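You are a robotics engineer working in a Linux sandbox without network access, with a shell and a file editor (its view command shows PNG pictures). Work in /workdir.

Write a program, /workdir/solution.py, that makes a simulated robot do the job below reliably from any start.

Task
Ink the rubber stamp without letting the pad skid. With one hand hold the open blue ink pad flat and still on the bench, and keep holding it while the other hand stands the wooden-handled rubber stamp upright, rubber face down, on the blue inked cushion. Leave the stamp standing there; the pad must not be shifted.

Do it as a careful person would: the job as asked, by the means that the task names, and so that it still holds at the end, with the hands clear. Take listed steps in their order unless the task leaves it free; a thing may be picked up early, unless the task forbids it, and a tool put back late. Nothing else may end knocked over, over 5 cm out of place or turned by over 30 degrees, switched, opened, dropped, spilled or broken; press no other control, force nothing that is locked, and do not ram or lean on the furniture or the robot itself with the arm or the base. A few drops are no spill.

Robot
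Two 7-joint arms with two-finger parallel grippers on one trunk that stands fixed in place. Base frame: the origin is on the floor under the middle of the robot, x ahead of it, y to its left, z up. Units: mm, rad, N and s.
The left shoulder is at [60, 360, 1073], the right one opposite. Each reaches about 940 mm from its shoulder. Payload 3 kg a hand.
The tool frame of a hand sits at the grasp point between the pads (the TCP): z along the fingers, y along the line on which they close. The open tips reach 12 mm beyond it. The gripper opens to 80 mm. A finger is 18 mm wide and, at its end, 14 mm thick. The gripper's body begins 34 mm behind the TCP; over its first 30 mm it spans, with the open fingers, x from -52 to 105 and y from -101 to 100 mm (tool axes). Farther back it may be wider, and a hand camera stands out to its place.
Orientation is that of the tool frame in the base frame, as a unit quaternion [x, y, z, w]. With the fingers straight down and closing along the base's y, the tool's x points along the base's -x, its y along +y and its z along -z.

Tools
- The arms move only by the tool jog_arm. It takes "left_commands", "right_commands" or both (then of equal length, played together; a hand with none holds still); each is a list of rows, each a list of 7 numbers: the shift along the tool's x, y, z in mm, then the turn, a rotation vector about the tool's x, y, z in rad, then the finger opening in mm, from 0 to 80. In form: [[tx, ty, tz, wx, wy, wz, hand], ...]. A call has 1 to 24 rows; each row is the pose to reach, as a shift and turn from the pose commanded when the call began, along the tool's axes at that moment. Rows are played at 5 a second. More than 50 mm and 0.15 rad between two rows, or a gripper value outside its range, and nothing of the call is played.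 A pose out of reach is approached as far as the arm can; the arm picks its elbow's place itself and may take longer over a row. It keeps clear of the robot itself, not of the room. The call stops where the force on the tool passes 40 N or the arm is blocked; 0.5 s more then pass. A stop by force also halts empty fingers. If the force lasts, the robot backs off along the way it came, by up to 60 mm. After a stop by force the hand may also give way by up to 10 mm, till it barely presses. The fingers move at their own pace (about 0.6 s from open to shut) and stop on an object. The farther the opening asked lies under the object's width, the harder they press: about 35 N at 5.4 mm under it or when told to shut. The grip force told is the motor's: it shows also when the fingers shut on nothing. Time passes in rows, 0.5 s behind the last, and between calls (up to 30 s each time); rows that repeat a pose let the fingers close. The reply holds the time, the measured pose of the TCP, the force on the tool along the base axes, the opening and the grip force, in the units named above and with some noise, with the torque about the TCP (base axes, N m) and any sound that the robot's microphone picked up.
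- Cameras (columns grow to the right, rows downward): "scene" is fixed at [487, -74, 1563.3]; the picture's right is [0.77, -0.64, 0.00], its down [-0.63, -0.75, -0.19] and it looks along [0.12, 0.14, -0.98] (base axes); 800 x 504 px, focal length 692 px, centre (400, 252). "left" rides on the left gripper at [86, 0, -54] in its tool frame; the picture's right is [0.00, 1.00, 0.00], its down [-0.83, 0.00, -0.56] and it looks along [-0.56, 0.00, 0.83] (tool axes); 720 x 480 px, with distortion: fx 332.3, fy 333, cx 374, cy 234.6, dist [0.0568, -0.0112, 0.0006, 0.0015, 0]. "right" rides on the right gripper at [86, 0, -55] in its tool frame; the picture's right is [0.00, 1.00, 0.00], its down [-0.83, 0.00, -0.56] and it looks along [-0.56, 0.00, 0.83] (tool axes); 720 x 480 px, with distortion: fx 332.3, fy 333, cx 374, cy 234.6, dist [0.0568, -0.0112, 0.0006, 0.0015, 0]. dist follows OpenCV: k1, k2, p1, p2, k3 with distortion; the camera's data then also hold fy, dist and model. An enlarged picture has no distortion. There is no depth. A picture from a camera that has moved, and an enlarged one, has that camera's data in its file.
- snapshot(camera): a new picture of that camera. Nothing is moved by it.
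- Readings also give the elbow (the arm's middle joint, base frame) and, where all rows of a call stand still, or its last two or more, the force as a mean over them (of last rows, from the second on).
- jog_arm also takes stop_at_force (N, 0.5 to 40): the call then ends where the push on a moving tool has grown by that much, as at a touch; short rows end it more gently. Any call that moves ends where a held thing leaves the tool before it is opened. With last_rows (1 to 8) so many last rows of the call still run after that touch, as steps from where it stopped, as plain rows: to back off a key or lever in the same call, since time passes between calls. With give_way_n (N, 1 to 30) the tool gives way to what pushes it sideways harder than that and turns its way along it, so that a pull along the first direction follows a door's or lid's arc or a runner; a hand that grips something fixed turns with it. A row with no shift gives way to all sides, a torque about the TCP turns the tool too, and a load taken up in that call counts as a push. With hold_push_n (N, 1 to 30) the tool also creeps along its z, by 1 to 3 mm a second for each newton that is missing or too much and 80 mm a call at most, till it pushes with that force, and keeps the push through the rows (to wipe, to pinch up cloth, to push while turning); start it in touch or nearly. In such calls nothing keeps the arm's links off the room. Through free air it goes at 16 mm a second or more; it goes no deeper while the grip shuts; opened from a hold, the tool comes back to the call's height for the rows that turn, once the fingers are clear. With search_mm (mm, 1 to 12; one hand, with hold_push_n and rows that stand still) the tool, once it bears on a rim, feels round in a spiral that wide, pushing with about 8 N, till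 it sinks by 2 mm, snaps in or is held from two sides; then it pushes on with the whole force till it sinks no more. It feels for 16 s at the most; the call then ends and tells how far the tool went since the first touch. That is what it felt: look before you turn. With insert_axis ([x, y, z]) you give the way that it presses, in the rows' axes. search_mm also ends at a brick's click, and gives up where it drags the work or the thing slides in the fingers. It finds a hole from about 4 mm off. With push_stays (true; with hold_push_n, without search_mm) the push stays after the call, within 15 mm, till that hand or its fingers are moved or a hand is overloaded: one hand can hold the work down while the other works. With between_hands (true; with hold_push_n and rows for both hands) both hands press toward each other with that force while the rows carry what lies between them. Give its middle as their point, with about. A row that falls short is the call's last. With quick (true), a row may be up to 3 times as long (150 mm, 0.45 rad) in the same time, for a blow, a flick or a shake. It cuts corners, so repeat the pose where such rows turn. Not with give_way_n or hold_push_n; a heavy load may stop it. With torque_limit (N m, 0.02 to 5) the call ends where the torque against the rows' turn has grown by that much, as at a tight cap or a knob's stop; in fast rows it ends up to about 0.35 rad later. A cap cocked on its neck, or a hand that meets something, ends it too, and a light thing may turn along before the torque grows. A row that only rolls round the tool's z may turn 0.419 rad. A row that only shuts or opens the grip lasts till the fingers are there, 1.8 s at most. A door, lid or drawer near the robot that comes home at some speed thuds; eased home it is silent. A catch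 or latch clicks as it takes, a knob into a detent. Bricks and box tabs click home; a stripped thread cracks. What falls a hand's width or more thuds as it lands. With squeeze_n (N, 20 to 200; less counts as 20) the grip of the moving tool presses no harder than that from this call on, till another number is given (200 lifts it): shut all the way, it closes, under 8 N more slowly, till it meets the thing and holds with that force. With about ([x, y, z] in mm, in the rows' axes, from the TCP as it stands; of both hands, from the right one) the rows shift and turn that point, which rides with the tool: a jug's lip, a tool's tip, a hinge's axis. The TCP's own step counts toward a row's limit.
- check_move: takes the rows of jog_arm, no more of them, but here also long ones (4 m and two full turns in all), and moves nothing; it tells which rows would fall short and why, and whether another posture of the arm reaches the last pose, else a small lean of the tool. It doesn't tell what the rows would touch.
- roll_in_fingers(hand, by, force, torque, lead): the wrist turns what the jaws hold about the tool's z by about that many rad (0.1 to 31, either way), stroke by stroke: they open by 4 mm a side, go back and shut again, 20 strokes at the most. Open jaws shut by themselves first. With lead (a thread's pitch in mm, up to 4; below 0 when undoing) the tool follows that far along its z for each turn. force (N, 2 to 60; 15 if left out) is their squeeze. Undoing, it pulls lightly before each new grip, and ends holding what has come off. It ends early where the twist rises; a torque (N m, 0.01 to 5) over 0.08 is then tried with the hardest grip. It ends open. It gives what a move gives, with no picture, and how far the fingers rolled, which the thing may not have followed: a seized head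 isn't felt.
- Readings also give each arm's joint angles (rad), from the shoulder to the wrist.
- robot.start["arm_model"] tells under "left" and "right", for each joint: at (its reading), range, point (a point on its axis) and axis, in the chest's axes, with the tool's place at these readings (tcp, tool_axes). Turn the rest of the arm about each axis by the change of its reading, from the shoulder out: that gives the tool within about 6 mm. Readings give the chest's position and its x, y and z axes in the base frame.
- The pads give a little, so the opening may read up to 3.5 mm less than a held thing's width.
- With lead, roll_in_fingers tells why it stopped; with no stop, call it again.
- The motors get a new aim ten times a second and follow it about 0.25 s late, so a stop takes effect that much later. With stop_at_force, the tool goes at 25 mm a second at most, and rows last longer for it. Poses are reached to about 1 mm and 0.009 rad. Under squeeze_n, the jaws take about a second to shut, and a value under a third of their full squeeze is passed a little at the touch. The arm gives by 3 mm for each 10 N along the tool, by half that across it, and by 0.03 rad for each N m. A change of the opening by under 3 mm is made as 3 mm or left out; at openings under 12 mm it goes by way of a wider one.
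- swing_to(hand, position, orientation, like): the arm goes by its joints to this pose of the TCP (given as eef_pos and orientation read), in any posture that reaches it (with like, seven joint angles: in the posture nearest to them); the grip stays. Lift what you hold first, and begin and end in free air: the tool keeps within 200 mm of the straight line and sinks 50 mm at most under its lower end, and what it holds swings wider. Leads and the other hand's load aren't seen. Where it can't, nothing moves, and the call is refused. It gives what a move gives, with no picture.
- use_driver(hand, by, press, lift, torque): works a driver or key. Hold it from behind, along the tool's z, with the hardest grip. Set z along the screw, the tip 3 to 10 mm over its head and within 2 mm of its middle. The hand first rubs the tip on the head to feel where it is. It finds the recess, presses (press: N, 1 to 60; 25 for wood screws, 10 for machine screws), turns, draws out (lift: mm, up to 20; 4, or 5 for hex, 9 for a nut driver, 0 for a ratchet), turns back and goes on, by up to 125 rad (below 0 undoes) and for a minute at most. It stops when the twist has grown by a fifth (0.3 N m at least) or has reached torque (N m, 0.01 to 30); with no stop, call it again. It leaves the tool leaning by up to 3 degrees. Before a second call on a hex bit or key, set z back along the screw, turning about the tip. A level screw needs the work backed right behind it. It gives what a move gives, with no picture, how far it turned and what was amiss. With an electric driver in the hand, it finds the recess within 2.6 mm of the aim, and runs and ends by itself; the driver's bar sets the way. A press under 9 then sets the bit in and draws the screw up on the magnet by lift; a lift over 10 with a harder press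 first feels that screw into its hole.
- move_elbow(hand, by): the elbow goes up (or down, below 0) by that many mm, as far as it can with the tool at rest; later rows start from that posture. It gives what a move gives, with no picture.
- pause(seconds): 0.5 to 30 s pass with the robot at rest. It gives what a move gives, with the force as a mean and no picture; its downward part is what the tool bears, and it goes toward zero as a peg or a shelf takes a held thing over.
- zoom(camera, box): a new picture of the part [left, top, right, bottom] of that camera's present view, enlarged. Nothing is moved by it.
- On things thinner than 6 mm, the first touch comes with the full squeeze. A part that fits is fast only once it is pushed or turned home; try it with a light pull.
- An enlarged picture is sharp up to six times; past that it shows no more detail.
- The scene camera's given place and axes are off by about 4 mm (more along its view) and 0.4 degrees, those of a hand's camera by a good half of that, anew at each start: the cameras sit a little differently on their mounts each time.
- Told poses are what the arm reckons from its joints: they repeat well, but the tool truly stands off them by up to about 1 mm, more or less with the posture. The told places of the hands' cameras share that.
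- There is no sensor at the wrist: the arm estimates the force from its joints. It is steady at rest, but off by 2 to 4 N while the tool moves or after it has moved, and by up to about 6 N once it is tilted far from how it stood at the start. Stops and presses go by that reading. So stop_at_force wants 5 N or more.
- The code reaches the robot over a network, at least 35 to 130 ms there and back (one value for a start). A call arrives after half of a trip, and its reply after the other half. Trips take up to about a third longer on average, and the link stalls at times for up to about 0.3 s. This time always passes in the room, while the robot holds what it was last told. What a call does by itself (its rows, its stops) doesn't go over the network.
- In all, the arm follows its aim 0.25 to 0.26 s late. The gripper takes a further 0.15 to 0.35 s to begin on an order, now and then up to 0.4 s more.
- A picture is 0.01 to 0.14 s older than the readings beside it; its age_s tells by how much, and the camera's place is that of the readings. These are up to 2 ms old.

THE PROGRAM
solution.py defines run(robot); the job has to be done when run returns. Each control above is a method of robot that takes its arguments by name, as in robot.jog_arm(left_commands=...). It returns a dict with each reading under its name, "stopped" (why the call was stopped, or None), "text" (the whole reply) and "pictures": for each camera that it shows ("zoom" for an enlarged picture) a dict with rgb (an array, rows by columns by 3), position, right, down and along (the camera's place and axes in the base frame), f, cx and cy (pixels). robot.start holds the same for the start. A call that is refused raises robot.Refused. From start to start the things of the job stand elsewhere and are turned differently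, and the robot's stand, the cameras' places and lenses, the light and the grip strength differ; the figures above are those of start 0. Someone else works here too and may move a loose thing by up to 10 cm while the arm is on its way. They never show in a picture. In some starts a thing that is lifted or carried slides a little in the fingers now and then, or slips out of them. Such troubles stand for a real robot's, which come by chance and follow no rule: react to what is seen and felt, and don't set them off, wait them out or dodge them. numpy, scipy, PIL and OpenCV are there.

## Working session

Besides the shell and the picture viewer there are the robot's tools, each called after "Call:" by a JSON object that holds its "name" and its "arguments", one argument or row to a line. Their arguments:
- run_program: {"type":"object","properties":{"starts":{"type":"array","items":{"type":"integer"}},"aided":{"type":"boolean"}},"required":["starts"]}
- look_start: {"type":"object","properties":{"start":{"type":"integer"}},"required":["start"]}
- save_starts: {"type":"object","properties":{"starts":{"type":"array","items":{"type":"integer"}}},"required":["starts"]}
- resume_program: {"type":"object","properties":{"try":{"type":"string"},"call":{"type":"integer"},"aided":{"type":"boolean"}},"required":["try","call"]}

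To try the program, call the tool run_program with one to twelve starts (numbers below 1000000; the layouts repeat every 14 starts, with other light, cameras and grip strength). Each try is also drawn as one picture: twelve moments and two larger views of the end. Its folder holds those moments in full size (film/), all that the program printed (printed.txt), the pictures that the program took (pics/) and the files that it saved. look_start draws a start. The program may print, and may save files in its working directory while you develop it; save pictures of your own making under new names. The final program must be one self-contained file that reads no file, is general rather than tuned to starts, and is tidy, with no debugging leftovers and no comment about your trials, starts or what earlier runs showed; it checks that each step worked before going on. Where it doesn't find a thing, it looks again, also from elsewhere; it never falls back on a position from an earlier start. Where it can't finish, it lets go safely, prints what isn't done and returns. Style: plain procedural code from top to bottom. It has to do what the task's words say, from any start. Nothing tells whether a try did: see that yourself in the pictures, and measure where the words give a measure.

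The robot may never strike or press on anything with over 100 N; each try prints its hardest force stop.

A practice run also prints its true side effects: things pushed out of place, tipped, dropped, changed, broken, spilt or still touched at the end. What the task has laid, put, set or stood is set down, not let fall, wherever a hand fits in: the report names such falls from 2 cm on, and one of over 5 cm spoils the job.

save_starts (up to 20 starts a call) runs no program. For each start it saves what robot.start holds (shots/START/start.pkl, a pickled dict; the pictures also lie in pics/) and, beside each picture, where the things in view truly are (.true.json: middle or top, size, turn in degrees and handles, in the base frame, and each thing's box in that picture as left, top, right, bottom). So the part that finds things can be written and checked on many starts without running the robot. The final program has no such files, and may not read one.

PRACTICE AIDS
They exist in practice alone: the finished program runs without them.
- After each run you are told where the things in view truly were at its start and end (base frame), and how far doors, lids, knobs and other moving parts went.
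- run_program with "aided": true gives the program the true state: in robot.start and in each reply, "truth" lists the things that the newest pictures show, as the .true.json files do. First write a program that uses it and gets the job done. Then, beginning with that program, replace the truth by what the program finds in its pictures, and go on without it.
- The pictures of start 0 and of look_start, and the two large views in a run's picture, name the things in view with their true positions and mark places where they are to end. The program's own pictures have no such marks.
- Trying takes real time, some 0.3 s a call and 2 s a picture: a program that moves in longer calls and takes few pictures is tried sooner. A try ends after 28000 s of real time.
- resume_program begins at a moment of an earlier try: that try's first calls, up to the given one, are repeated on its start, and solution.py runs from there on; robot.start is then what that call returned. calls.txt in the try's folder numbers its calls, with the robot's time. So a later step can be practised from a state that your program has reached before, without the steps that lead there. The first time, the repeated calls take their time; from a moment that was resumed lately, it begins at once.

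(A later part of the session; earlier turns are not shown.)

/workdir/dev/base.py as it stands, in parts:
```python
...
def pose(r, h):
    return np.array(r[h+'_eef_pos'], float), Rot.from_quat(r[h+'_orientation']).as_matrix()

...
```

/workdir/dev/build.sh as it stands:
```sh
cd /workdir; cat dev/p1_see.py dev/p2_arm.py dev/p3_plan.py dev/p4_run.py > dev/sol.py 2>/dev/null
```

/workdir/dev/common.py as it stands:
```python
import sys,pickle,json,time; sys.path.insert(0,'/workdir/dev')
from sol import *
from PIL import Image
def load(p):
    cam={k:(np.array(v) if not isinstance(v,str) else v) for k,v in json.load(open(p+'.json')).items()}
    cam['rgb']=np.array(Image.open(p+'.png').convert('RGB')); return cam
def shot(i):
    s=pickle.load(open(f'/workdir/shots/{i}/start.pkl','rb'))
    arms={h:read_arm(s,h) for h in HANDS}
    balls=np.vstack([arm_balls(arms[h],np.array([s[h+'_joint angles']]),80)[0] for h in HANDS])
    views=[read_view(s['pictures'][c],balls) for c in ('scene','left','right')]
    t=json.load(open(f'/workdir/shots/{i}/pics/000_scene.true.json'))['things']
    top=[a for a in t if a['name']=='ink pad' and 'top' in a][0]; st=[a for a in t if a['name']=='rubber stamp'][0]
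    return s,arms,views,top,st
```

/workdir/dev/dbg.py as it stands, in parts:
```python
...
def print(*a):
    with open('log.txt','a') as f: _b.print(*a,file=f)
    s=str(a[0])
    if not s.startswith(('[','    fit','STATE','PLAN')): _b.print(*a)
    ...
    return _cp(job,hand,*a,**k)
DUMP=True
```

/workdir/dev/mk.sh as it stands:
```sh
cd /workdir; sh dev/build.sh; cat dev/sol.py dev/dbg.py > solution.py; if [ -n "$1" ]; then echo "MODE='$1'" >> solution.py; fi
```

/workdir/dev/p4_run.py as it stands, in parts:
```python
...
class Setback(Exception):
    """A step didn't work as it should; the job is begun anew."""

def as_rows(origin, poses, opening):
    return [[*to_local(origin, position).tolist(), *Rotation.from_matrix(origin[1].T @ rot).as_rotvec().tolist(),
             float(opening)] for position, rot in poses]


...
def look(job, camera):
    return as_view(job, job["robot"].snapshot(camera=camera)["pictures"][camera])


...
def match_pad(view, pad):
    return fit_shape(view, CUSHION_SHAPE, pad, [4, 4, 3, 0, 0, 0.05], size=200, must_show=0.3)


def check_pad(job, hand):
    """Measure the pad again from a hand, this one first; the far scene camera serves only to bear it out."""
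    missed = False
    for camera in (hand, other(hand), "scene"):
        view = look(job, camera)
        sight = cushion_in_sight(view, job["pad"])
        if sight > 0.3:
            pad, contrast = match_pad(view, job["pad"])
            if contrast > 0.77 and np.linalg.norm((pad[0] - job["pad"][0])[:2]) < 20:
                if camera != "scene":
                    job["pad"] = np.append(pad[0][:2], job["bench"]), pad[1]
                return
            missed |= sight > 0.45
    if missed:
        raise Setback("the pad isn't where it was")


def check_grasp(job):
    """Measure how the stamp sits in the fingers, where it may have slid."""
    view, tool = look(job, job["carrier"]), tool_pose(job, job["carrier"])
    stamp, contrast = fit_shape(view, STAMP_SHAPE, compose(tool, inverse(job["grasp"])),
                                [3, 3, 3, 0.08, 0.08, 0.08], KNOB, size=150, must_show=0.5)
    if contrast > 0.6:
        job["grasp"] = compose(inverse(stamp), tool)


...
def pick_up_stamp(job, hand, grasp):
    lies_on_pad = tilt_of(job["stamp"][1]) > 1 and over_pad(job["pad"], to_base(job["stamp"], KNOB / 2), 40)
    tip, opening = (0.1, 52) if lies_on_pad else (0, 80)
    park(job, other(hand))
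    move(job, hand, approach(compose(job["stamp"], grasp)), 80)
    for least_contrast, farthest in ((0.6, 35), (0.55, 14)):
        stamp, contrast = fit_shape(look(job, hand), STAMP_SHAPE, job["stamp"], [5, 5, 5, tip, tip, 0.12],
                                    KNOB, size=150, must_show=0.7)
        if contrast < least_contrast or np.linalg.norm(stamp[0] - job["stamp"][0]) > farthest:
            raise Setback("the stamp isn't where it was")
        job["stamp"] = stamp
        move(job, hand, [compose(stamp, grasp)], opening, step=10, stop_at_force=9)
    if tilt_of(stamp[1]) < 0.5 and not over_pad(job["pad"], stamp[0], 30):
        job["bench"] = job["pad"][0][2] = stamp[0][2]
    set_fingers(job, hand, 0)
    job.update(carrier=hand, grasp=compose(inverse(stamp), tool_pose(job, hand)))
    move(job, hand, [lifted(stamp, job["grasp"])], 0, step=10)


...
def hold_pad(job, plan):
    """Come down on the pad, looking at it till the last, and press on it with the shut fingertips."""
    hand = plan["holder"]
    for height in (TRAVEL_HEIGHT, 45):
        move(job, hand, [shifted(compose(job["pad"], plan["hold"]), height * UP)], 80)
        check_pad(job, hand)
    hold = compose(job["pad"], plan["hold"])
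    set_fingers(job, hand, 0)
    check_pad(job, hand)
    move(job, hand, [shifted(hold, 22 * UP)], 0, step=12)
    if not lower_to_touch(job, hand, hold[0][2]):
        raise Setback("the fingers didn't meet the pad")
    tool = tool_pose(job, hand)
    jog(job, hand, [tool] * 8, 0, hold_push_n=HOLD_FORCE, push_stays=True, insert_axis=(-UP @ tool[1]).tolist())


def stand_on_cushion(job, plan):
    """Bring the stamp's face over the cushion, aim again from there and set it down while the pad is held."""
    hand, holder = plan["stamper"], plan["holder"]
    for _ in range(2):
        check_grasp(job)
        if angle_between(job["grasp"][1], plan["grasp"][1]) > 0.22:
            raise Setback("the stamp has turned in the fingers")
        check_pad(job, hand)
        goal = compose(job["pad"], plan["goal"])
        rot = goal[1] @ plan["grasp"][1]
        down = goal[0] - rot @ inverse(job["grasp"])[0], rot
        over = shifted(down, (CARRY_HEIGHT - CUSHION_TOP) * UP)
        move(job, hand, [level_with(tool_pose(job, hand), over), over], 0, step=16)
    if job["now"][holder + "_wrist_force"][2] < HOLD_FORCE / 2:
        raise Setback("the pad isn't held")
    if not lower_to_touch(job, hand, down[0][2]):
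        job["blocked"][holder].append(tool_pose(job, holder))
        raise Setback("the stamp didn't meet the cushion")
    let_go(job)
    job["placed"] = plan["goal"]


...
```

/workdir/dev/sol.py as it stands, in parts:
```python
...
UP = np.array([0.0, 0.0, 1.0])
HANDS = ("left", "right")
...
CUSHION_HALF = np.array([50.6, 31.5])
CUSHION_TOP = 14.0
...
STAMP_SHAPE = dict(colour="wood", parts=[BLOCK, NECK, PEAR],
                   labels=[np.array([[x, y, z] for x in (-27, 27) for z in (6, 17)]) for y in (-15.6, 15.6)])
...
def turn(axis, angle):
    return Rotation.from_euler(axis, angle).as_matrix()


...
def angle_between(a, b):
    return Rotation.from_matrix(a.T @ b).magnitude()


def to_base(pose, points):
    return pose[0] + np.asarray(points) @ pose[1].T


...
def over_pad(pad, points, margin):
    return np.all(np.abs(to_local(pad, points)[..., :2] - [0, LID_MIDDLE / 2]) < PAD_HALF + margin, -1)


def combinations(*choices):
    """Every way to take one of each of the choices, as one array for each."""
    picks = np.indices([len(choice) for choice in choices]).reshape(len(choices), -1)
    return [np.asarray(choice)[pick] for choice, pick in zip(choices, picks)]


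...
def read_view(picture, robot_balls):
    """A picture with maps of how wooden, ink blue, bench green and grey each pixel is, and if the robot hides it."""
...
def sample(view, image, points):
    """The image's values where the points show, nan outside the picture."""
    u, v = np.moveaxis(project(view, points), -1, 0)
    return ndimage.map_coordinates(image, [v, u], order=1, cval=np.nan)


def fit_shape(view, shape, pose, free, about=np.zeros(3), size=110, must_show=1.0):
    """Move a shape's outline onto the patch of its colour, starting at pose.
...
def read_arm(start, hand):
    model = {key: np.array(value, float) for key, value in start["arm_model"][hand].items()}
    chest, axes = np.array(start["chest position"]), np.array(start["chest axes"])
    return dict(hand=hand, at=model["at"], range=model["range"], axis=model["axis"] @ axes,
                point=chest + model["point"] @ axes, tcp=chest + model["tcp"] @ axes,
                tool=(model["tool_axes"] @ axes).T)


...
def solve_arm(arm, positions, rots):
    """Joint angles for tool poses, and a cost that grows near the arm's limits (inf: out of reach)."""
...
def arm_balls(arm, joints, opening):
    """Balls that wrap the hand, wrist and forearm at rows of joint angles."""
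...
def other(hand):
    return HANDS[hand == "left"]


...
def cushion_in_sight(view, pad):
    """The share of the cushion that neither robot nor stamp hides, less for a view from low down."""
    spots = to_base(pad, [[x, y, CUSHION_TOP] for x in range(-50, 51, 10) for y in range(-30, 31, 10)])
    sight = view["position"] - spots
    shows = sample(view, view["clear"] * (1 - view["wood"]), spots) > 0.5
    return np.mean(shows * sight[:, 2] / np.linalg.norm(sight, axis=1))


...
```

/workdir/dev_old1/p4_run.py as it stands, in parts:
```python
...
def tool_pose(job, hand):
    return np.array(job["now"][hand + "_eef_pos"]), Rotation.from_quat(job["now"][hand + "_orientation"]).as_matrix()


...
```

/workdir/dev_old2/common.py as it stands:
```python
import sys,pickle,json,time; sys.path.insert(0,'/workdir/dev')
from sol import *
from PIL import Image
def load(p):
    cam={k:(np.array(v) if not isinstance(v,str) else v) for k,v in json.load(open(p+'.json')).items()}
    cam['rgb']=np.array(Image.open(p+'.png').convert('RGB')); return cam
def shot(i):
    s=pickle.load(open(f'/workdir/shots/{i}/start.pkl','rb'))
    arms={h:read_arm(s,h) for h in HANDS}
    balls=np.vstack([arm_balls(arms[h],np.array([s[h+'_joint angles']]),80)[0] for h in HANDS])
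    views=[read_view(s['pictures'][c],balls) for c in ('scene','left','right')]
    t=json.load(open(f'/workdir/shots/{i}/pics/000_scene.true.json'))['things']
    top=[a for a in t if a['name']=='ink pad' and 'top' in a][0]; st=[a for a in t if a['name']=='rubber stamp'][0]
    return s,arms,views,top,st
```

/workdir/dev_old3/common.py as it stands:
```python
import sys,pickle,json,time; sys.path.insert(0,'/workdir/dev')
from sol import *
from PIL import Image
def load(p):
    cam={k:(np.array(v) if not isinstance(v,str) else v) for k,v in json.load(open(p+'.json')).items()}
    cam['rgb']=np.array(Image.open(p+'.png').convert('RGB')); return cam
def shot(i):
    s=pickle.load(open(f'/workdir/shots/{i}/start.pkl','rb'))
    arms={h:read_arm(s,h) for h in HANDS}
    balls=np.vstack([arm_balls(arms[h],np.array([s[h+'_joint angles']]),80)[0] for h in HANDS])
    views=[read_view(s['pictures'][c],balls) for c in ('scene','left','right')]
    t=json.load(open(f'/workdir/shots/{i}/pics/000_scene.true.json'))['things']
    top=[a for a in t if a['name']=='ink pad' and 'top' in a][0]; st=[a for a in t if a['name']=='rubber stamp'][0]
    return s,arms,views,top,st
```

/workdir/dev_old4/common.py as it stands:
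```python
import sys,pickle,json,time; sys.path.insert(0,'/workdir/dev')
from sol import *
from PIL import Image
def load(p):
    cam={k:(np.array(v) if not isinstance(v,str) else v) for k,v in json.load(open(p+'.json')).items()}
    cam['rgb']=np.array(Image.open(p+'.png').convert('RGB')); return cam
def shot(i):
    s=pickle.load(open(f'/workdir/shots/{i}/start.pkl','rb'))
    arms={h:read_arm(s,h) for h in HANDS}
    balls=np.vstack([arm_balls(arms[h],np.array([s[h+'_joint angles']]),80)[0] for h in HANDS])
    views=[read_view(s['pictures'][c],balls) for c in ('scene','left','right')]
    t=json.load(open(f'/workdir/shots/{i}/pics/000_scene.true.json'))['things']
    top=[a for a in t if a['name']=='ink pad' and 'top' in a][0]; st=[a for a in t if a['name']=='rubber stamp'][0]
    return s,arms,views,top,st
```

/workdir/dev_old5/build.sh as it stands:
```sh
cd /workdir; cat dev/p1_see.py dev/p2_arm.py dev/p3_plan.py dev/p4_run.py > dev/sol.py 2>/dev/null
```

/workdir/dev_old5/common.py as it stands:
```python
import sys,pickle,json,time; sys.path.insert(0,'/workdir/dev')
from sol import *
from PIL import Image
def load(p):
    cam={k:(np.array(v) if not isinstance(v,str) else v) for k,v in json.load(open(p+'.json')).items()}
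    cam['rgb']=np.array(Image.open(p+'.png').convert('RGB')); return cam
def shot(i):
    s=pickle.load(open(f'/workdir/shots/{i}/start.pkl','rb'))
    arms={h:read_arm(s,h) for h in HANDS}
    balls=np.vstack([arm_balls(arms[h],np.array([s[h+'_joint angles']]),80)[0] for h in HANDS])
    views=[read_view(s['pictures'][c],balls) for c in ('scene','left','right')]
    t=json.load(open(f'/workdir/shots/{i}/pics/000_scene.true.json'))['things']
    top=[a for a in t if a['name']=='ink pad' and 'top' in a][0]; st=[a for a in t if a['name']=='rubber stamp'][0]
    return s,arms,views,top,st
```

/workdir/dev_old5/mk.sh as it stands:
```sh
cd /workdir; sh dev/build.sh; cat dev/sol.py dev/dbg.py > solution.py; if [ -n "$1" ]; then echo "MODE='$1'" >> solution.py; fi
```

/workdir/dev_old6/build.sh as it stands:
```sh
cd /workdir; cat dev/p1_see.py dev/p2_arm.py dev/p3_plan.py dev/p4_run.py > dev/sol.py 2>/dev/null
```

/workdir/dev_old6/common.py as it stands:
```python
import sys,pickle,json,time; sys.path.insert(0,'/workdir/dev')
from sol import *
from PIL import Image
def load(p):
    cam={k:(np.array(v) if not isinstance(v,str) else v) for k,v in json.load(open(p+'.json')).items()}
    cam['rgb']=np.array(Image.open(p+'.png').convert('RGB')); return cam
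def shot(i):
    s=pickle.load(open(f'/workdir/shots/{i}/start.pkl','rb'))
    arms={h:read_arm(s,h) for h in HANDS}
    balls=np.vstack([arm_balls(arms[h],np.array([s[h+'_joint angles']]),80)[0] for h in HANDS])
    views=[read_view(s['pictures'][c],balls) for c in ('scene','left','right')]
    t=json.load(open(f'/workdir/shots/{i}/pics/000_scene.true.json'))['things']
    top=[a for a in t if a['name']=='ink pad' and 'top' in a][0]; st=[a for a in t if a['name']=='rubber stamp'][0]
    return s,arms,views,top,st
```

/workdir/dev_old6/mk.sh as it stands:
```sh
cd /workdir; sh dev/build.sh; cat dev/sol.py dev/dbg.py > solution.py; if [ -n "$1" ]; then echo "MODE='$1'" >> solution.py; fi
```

View /workdir/pics/a.png

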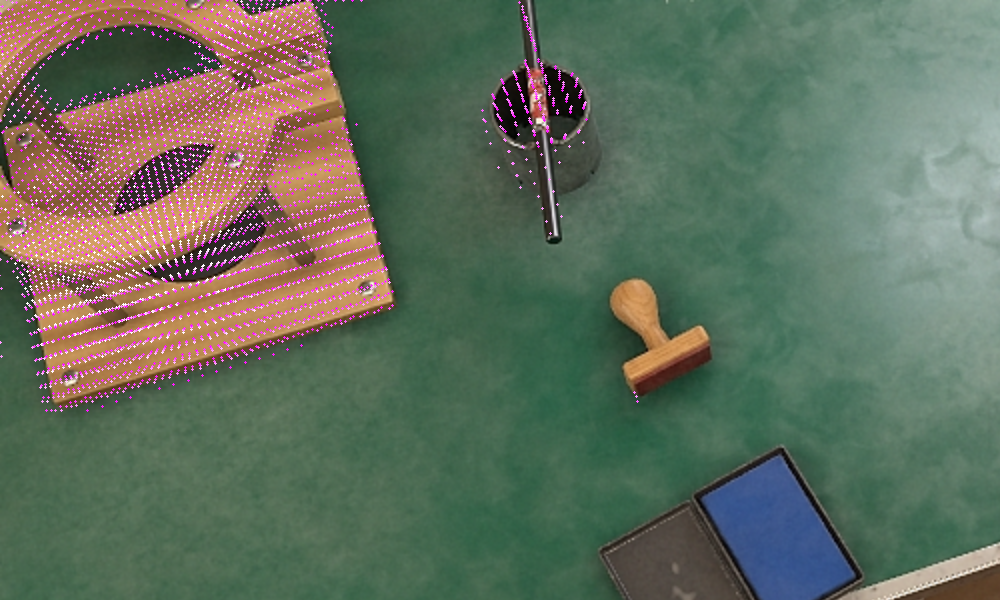

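```bash
cd /workdir/dev && cat > t18.py <<'F'
from common import *
import glob
def checks(pat):
    for f in sorted(glob.glob(pat)):
        d=pickle.load(open(f,'rb')); vs=[]
        for cam,p,b in d['views']:
            p=dict(p); p['rgb']=cv2.imdecode(p['rgb'],1); v=read_view(p,b); v['name']=cam; vs.append(v)
        yield f,d,vs
X,Y=combinations(np.arange(-150,151,6.),np.arange(-130,201,6.))
def stats(view,pad):
    P=to_base(pad,np.column_stack([X,Y,np.full(len(X),8.)]))
    ins=over_pad(pad,P,-12); out=~np.all(np.abs(np.column_stack([X,Y]))<CUSHION_HALF+20,1)
    S=lambda im,P:np.nan_to_num(sample(view,im,P))
    g=(S(view['green']*view['clear'],P[ins])>0.9).sum()*.36
    b=(S(view['blue']*view['clear'],P[out]+6*UP)>0.9).sum()*.36
    vis=(S(view['clear']*(1-view['wood']),P[ins])>0.9).sum()*.36
    return g,b,vis
if __name__=='__main__':
    rng=np.random.default_rng(0)
    for f,d,vs in checks('/workdir/runs/027*/chk*.pkl'):
        pad=d['pad']; top=d['truth'][1]; err=np.linalg.norm(pad[0][:2]-top['top'][:2]) if top else np.nan
        line=f"{f[23:26]} {f[-6:-4]} {d['caller'][:4]} err {err:3.0f} "
        for v in vs: line+='| %.2f g%3.0f b%3.0f v%3.0f '%(cushion_in_sight(v,pad),*stats(v,pad))
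        res=[]
        for k in range(24):
            a=k*np.pi/12; q=(pad[0]+rng.uniform(35,100)*np.array([np.cos(a),np.sin(a),0]),pad[1])
            st=np.array([stats(v,q) for v in vs]); res.append([st[:,0].max(),st[:,1].max(),(st[:,0]+st[:,1]).max()])
        print(line,'| moved min g,b,sum',np.min(res,0).round(),np.sort(np.array(res)[:,2])[:3].round())
F
python t18.py
```

```text
112 01 hold err   1 | 0.60 g  0 b  0 v108 | 0.42 g  0 b  0 v 92 | 0.43 g  0 b  0 v 15  | moved min g,b,sum [0. 5. 6.] [ 6.  9. 19.]
112 02 hold err   2 | 0.32 g  0 b  0 v108 | 0.43 g  0 b  0 v 95 | 0.54 g  0 b  0 v 22  | moved min g,b,sum [ 0. 16. 26.] [26. 26. 26.]
112 03 hold err   9 | 0.23 g  0 b  0 v103 | 0.44 g  0 b  0 v 98 | 0.63 g  0 b  0 v 28  | moved min g,b,sum [0. 7. 7.] [ 7. 12. 15.]
112 04 stan err   6 | 0.42 g  0 b  0 v 78 | 0.02 g  0 b  0 v 23 | 0.62 g  0 b  0 v 31  | moved min g,b,sum [ 0. 10. 22.] [22. 27. 34.]
112 05 stan err   7 | 0.51 g  0 b  0 v 54 | 0.02 g  0 b  0 v 22 | 0.17 g  0 b  0 v  8  | moved min g,b,sum [ 0.  3. 11.] [11. 14. 21.]
113 01 hold err  11 | 0.60 g  0 b  0 v108 | 0.47 g  0 b  0 v 44 | 0.80 g  0 b  0 v 88  | moved min g,b,sum [ 0. 15. 17.] [17. 30. 39.]
113 02 hold err   0 | 0.31 g  0 b  4 v108 | 0.53 g  0 b  0 v 53 | 0.71 g  0 b  0 v 72  | moved min g,b,sum [ 0. 11. 24.] [24. 26. 26.]
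113 03 hold err   4 | 0.23 g  0 b  3 v102 | 0.53 g  0 b  0 v 54 | 0.72 g  0 b  0 v 72  | moved min g,b,sum [ 0. 14. 23.] [23. 32. 39.]
113 04 stan err   2 | 0.51 g  0 b  0 v 50 | 0.04 g  0 b  1 v 25 | 0.72 g  0 b  0 v 66  | moved min g,b,sum [ 0.  6. 15.] [15. 21. 23.]
113 05 stan err   1 | 0.53 g  0 b  0 v 71 | 0.04 g  0 b  0 v 24 | 0.06 g  0 b  0 v  0  | moved min g,b,sum [ 0.  2. 10.] [10. 11. 11.]
114 01 hold err   6 | 0.68 g  0 b  0 v108 | 0.20 g  0 b  0 v 61 | 0.05 g  0 b  0 v  1  | moved min g,b,sum [21. 11. 32.] [32. 37. 49.]
114 02 hold err   2 | 0.35 g  0 b  0 v107 | 0.20 g  0 b  0 v 60 | 0.21 g  0 b  0 v 21  | moved min g,b,sum [15.  8. 21.] [21. 30. 36.]
114 03 hold err   3 | 0.38 g  0 b  0 v108 | 0.20 g  0 b  0 v 60 | 0.23 g  0 b  0 v 21  | moved min g,b,sum [16. 12. 19.] [19. 30. 35.]
114 04 stan err   4 | 0.20 g  0 b  0 v 55 | 0.08 g  0 b  0 v 41 | 0.25 g  0 b  0 v 33  | moved min g,b,sum [13.  5. 13.] [13. 23. 23.]
114 05 stan err   4 | 0.40 g  0 b  0 v 73 | 0.08 g  0 b  0 v 41 | 0.04 g  0 b  0 v 22  | moved min g,b,sum [ 5.  3. 14.] [14. 21. 22.]
115 01 hold err   6 | 0.65 g  0 b  0 v108 | 0.12 g  0 b  0 v 77 | 0.00 g  0 b  0 v 12  | moved min g,b,sum [ 9.  8. 20.] [20. 21. 27.]
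115 02 hold err   4 | 0.34 g  0 b  0 v108 | 0.11 g  0 b  0 v 75 | 0.00 g  0 b  0 v 14  | moved min g,b,sum [ 0.  5. 15.] [15. 18. 30.]
115 03 hold err   3 | 0.32 g  0 b  0 v108 | 0.09 g  0 b  0 v 71 | 0.00 g  0 b  0 v 14  | moved min g,b,sum [ 0.  8. 18.] [18. 21. 23.]
115 04 stan err   4 | 0.09 g  0 b  0 v 65 | 0.08 g  0 b  0 v 51 | 0.00 g  0 b  0 v 13  | moved min g,b,sum [ 0.  1. 19.] [19. 20. 20.]
115 05 stan err   4 | 0.47 g  0 b  0 v 72 | 0.08 g  0 b  0 v 54 | 0.00 g  0 b  0 v 12  | moved min g,b,sum [21.  4. 30.] [30. 33. 33.]
116 01 hold err   3 | 0.61 g  0 b  0 v108 | 0.34 g  0 b  0 v 91 | 0.06 g  0 b  0 v 57  | moved min g,b,sum [18.  7. 20.] [20. 56. 65.]
116 02 hold err   1 | 0.32 g  0 b  0 v108 | 0.37 g  0 b  0 v 93 | 0.06 g  0 b  0 v 52  | moved min g,b,sum [ 8.  3. 19.] [19. 20. 23.]
116 03 hold err   3 | 0.31 g  0 b  0 v108 | 0.35 g  0 b  0 v 91 | 0.05 g  0 b  0 v 51  | moved min g,b,sum [10.  8. 22.] [22. 22. 30.]
116 04 stan err   3 | 0.35 g  0 b  0 v 83 | 0.06 g  0 b  0 v 36 | 0.04 g  0 b  0 v 44  | moved min g,b,sum [ 0.  3. 10.] [10. 11. 16.]
116 05 stan err   3 | 0.49 g  0 b  0 v 44 | 0.05 g  0 b  0 v 32 | 0.24 g  0 b  0 v 59  | moved min g,b,sum [15. 10. 23.] [23. 26. 27.]
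117 01 hold err   5 | 0.59 g  0 b  0 v108 | 0.33 g  0 b  0 v104 | 0.99 g  0 b  0 v107  | moved min g,b,sum [23. 11. 33.] [33. 37. 39.]
117 02 hold err   3 | 0.30 g  0 b  0 v108 | 0.35 g  0 b  0 v107 | 0.99 g  0 b  0 v101  | moved min g,b,sum [25.  7. 29.] [29. 34. 36.]
117 03 hold err   5 | 0.22 g  0 b  0 v101 | 0.31 g  0 b  0 v108 | 0.99 g  0 b  0 v 98  | moved min g,b,sum [20.  4. 24.] [24. 30. 34.]
117 04 stan err   5 | 0.31 g  0 b  0 v103 | 0.02 g  0 b  0 v 20 | 0.99 g  0 b  0 v 97  | moved min g,b,sum [16.  4. 22.] [22. 28. 33.]
117 05 stan err   7 | 0.42 g  0 b  0 v 80 | 0.02 g  0 b  0 v 22 | 0.18 g  0 b  0 v 14  | moved min g,b,sum [5. 0. 5.] [ 5. 23. 27.]
118 01 hold err   1 | 0.60 g  0 b  0 v108 | 0.19 g  0 b  0 v 76 | 0.69 g  0 b  0 v 94  | moved min g,b,sum [ 0. 14. 42.] [42. 45. 46.]
118 02 hold err  91 | 0.31 g 44 b 14 v108 | 0.20 g 39 b  9 v 78 | 0.70 g 77 b  0 v 88  | moved min g,b,sum [11.  4. 23.] [23. 24. 29.]
118 03 hold err   8 | 0.60 g  0 b  0 v108 | 0.22 g  0 b  0 v 60 | 0.97 g  0 b  0 v102  | moved min g,b,sum [22. 17. 35.] [35. 41. 44.]
118 04 hold err   3 | 0.31 g  0 b  0 v108 | 0.24 g  0 b  0 v 59 | 0.97 g  0 b  0 v 94  | moved min g,b,sum [19.  6. 25.] [25. 34. 37.]
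118 05 hold err   1 | 0.21 g  0 b  0 v 97 | 0.26 g  0 b  0 v 62 | 0.97 g  0 b  0 v 96  | moved min g,b,sum [23.  7. 26.] [26. 29. 40.]
118 06 stan err   0 | 0.26 g  0 b  0 v 58 | 0.03 g  0 b  0 v 23 | 0.97 g  0 b  0 v 91  | moved min g,b,sum [10.  7. 16.] [16. 20. 26.]
118 07 stan err   0 | 0.41 g  0 b  0 v 72 | 0.03 g  0 b  0 v 24 | 0.00 g  0 b  0 v  0  | moved min g,b,sum [18.  6. 26.] [26. 26. 30.]
119 01 hold err   6 | 0.59 g  0 b  0 v108 | 0.39 g  0 b  0 v 90 | 0.98 g  0 b  0 v108  | moved min g,b,sum [32. 14. 48.] [48. 57. 58.]
119 02 hold err  62 | 0.31 g  5 b  0 v108 | 0.38 g 19 b 20 v 78 | 0.98 g 37 b 13 v103  | moved min g,b,sum [2. 0. 2.] [2. 8. 9.]
120 01 hold err   5 | 0.60 g  0 b  0 v108 | 0.21 g  0 b  0 v 52 | 0.83 g  0 b  0 v 59  | moved min g,b,sum [12. 11. 24.] [24. 24. 31.]
120 02 hold err  71 | 0.31 g 28 b 50 v108 | 0.21 g 23 b  1 v 58 | 0.96 g 53 b  9 v 67  | moved min g,b,sum [0. 0. 0.] [ 0.  7. 16.]
120 03 hold err   4 | 0.62 g  0 b  0 v108 | 0.26 g  0 b  0 v 94 | 0.86 g  0 b  0 v 48  | moved min g,b,sum [12. 10. 15.] [15. 25. 40.]
120 04 hold err   1 | 0.32 g  0 b  0 v108 | 0.25 g  0 b  0 v 94 | 0.97 g  0 b  0 v 63  | moved min g,b,sum [14. 10. 19.] [19. 23. 24.]
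120 05 hold err   4 | 0.27 g  0 b  0 v106 | 0.22 g  0 b  0 v 89 | 0.97 g  0 b  0 v 64  | moved min g,b,sum [15. 11. 18.] [18. 27. 31.]
120 06 stan err   3 | 0.22 g  0 b  0 v 72 | 0.04 g  0 b  0 v 40 | 0.97 g  0 b  0 v 67  | moved min g,b,sum [12.  7. 13.] [13. 23. 25.]
120 07 stan err   3 | 0.45 g  0 b  0 v 56 | 0.04 g  0 b  0 v 41 | 0.57 g  0 b  0 v 45  | moved min g,b,sum [10.  7. 22.] [22. 28. 29.]
121 01 hold err   6 | 0.64 g  0 b  0 v108 | 0.20 g  0 b  0 v 51 | 0.88 g  0 b  0 v 73  | moved min g,b,sum [13.  4. 33.] [33. 33. 36.]
121 02 hold err   6 | 0.34 g  0 b  0 v108 | 0.23 g  0 b  0 v 53 | 0.90 g  0 b  0 v 75  | moved min g,b,sum [ 9.  4. 25.] [25. 26. 29.]
121 03 hold err  10 | 0.30 g  0 b  0 v108 | 0.23 g  0 b  0 v 55 | 0.93 g  0 b  0 v 82  | moved min g,b,sum [17. 13. 24.] [24. 47. 48.]
121 04 stan err  10 | 0.23 g  0 b  0 v 53 | 0.02 g  0 b  0 v 45 | 0.91 g  0 b  0 v 78  | moved min g,b,sum [ 5.  9. 12.] [12. 25. 33.]
121 05 stan err nan | 0.46 g  0 b  0 v 66 | 0.02 g  0 b  0 v 36 | 0.18 g  0 b  0 v  8  | moved min g,b,sum [11.  9. 23.] [23. 28. 31.]
122 01 hold err  10 | 0.68 g  0 b  0 v108 | 0.22 g  0 b  0 v 93 | 0.50 g  0 b  0 v 25  | moved min g,b,sum [16.  7. 29.] [29. 31. 33.]
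122 02 hold err   3 | 0.34 g  0 b  0 v103 | 0.19 g  0 b  0 v 88 | 0.17 g  0 b  0 v  5  | moved min g,b,sum [11.  8. 18.] [18. 19. 26.]
122 03 hold err   4 | 0.24 g  0 b  0 v 90 | 0.16 g  0 b  0 v 84 | 0.25 g  0 b  0 v  8  | moved min g,b,sum [ 8.  3. 10.] [10. 18. 19.]
122 04 stan err   5 | 0.17 g  0 b  0 v 63 | 0.02 g  0 b  0 v 26 | 0.02 g  0 b  0 v  0  | moved min g,b,sum [16.  0. 16.] [16. 16. 23.]
122 05 stan err   5 | 0.48 g  0 b  0 v 74 | 0.03 g  0 b  0 v 29 | 0.00 g  0 b  0 v  0  | moved min g,b,sum [ 5.  8. 18.] [18. 21. 21.]
123 01 hold err   7 | 0.58 g  0 b  0 v108 | 0.07 g  0 b  0 v  6 | 0.00 g  0 b  0 v  0  | moved min g,b,sum [ 9.  6. 13.] [13. 33. 37.]
123 02 hold err   8 | 0.31 g  0 b  0 v108 | 0.06 g  0 b  0 v  6 | 0.00 g  0 b  0 v  0  | moved min g,b,sum [ 9.  4. 17.] [17. 20. 31.]
123 03 hold err  11 | 0.18 g  0 b  0 v 95 | 0.08 g  0 b  0 v  7 | 0.00 g  0 b  0 v  0  | moved min g,b,sum [13.  4. 23.] [23. 26. 33.]
123 04 stan err nan | 0.07 g  0 b  0 v  7 | 0.01 g  1 b  0 v 18 | 0.00 g  0 b  0 v  0  | moved min g,b,sum [ 9.  0. 11.] [11. 11. 16.]
123 05 stan err  10 | 0.54 g  0 b  0 v 70 | 0.01 g  1 b  0 v 18 | 0.35 g  0 b  0 v 29  | moved min g,b,sum [ 9.  4. 11.] [11. 24. 28.]
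```

```bash
cd /workdir/dev && python - <<'F'
import re
p=open('p4_run.py').read()

old=p[p.index('def check_pad(job, hand):'):p.index('def check_grasp(job):')]
new='''def signs_of_shift(view, pad):
    """The area in square cm where bare bench shows within the pad's outline, or ink blue beside its cushion."""
    spots = np.column_stack(combinations(np.arange(-150, 151, 5), np.arange(-130, 201, 5), [CUSHION_TOP - 4]))
    points = to_base(pad, spots)
    green, blue = (sample(view, view[colour] * view["clear"], points) > 0.9 for colour in ("green", "blue"))
    beside = np.any(np.abs(spots[:, :2]) > CUSHION_HALF + 20, 1)
    return 0.25 * np.count_nonzero(green & over_pad(pad, points, -12) | blue & beside)


def check_pad(job, hand):
    """Measure the pad again from a hand, this one first; the far scene camera serves only to bear it out."""
    missed = False
    for camera in (hand, other(hand), "scene"):
        view = look(job, camera)
        sight = cushion_in_sight(view, job["pad"])
        if sight > 0.3:
            pad, contrast = match_pad(view, job["pad"])
            if contrast > 0.77 and np.linalg.norm((pad[0] - job["pad"][0])[:2]) < 20:
                if camera != "scene":
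                    job["pad"] = np.append(pad[0][:2], job["bench"]), pad[1]
                return
        missed |= sight > 0.45 or signs_of_shift(view, job["pad"]) > 8
    if missed:
        raise setback_at(job, hand, "the pad isn't where it was")


'''
p=p.replace(old,new)
p=p.replace('''def as_rows(origin''','''def setback_at(job, hand, reason):
    """A setback that also makes later plans avoid the hand's present pose."""
    job["blocked"][hand].append(tool_pose(job, hand))
    return Setback(reason)


def as_rows(origin''')
p=p.replace('''    for least_contrast, farthest in ((0.6, 35), (0.55, 14)):
        stamp, contrast = fit_shape(look(job, hand), STAMP_SHAPE, job["stamp"], [5, 5, 5, tip, tip, 0.12],
                                    KNOB, size=150, must_show=0.7)
        if contrast < least_contrast or np.linalg.norm(stamp[0] - job["stamp"][0]) > farthest:
            raise Setback("the stamp isn't where it was")
''','''    for must_show, farthest in ((0.7, 35), (0.3, 14)):
        stamp, contrast = fit_shape(look(job, hand), STAMP_SHAPE, job["stamp"], [5, 5, 5, tip, tip, 0.12],
                                    KNOB, size=150, must_show=must_show)
        if contrast < 0.6 or np.linalg.norm(stamp[0] - job["stamp"][0]) > farthest:
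            raise setback_at(job, hand, "the stamp isn't where it was")
''')
p=p.replace('''raise Setback("the fingers didn't meet the pad")''','''raise setback_at(job, hand, "the fingers didn't meet the pad")''')
p=p.replace('''raise Setback("the pad isn't held")''','''raise setback_at(job, holder, "the pad isn't held")''')
p=p.replace('''        job["blocked"][holder].append(tool_pose(job, holder))
        raise Setback("the stamp didn't meet the cushion")''','''        raise setback_at(job, holder, "the stamp didn't meet the cushion")''')
open('p4_run.py','w').write(p)
F
sh build.sh; cat > t19.py <<'F'
from t17 import *
def tool_from(cam,hand):
    z=np.array([-0.56,0,0.83]); d=np.array([-0.83,0,-0.56]); C=np.array([[0,1,0],d,z]).T
    R=Rotation.from_matrix(np.array([cam['right'],cam['down'],cam['along']]).T@C.T).as_matrix()
    return cam['position']-R@[86,0,-54],R
def view_of(arms,run,name,opening):
    cam=load(f'/workdir/runs/{run}/pics/{name}'); hand=name[4:]; P,R=tool_from(cam,hand)
    return read_view(cam,arm_balls(arms[hand],solve_arm(arms[hand],P[None],R[None])[0],opening)[0])
if __name__=='__main__':
    s=pickle.load(open('/workdir/shots/115/start.pkl','rb')); arms={h:read_arm(s,h) for h in HANDS}
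    pad=(np.array([676.,-134,720]),turn('z',np.radians(-64)))
    for n,o in (('016_right',80),('018_right',80),('019_left',30),('022_right',0),('023_left',30),('031_left',30),('036_left',30)):
        v=view_of(arms,'026_start115',n,o); print(n,'%.2f'%cushion_in_sight(v,pad),signs_of_shift(v,pad))
    tiles=[]
    for run,start,c,yaw,pairs,op in (('026_start112',112,[786,36,736],101,[('025_left','028_left'),('041_left','044_left')],80),('026_start115',115,[713,-101,737],-87,[('071_left','073_left'),('095_left','098_left')],52)):
        for a,b in pairs:
            R=max((turn('z',np.radians(yaw+k))@turn('x',np.pi/2) for k in (0,180)),key=lambda R:R[0,2]); st=(np.array(c)-R@[0,0,39],R); tip=0.1 if op==52 else 0
            st1,c1=fit_shape(view_of(arms,run,a,80),STAMP_SHAPE,st,[5,5,5,tip,tip,.12],KNOB,size=150,must_show=.7); print(a,(st1[0]-st[0]).round(1),round(c1,2))
            v=view_of(arms,run,b,op)
            for ms in (.7,.5,.3,.2):
                st2,c2=fit_shape(v,STAMP_SHAPE,st1,[5,5,5,tip,tip,.12],KNOB,size=150,must_show=ms); print('   ',ms,(st2[0]-st1[0]).round(1),(to_base(st2,KNOB)-to_base(st1,KNOB)).round(1),round(np.degrees(angle_between(st1[1],st2[1]))),round(c2,2))
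F
python t19.py; python - <<'F'
import sys; sys.path.insert(0,'/workdir/dev')
from t18 import *
rng=np.random.default_rng(1); T=[];M=[]
for f,d,vs in checks('/workdir/runs/027*/chk*.pkl'):
    pad=d['pad']; top=d['truth'][1]
    if top and np.linalg.norm(pad[0][:2]-top['top'][:2])>30: print('moved',[signs_of_shift(v,pad) for v in vs]); continue
    T.append(max(signs_of_shift(v,pad) for v in vs))
    for a in np.arange(12)*np.pi/6:
        q=(pad[0]+rng.uniform(35,100)*np.array([np.cos(a),np.sin(a),0]),pad[1]); M.append(max(signs_of_shift(v,q) for v in vs))
print(np.sort(T)[-8:],len(M),np.sort(M)[:15])
F
```

```text
016_right 0.63 0.0
018_right 0.33 19.25
019_left 0.05 23.25
022_right 0.32 67.0
023_left 0.05 20.25
031_left 0.05 25.25
036_left 0.43 92.75
025_left [-1.3  0.2  0.2] 0.96
    0.7 [ 0.7  1.  -0.2] [ 0.9  0.1 -0.2] 1 0.52
    0.5 [ 0.8  0.9 -0. ] [ 1.   0.1 -0. ] 1 0.73
    0.3 [ 0.3  0.6 -0.4] [ 0.5 -0.1 -0.4] 1 0.95
    0.2 [ 0.3  0.6 -0.4] [ 0.5 -0.1 -0.4] 1 0.95
041_left [-0.9  0.5  0.7] 0.95
    0.7 [ 0.3  0.9 -0.4] [ 0.5 -0.2 -0.4] 1 0.52
    0.5 [ 0.8 -0.  -0.7] [ 0.8 -0.2 -0.7] 0 0.73
    0.3 [ 0.2  0.2 -0.7] [ 0.3 -0.3 -0.7] 0 0.95
    0.2 [ 0.2  0.2 -0.7] [ 0.3 -0.3 -0.7] 0 0.95
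071_left [ 0.1 -0.4 -0.6] 0.95
    0.7 [  1.7  -2.4 -16.2] [ 0.2 -0.4 -3.3] 15 0.78
    0.5 [ 0.8 -1.7 -5.3] [ 0.6  0.1 -1.6] 5 0.92
    0.3 [ 0.7 -0.8  1.7] [ 0.6 -0.  -1. ] 3 0.93
    0.2 [ 0.7 -0.8  1.7] [ 0.6 -0.  -1. ] 3 0.93
095_left [ 0.1 -0.6 -0.5] 0.95
    0.7 [ -0.4  -2.  -14.5] [-1.2 -0.9 -4.6] 12 0.83
    0.5 [ 0.2 -0.7 -3.5] [ 0.2 -0.3 -1.8] 2 0.93
    0.3 [ 0.3 -1.1 -0.1] [ 0.2 -0.3 -1.9] 2 0.94
    0.2 [ 0.3 -1.1 -0.1] [ 0.2 -0.3 -1.9] 2 0.94
moved [np.float64(60.75), np.float64(45.0), np.float64(76.25)]
moved [np.float64(1.5), np.float64(33.75), np.float64(48.5)]
moved [np.float64(78.75), np.float64(21.75), np.float64(55.5)]
[1.5  1.75 1.75 2.5  2.75 2.75 3.25 3.5 ] 696 [ 4.    9.75 10.25 11.5  11.5  11.75 12.25 12.5  12.75 13.25 13.25 13.5
 13.75 14.   14.25]
```

```bash
cd /workdir && sed -i 's/^DUMP=True/DUMP=False/' dev/dbg.py && sh dev/mk.sh lay
```

```text
(no output)
```

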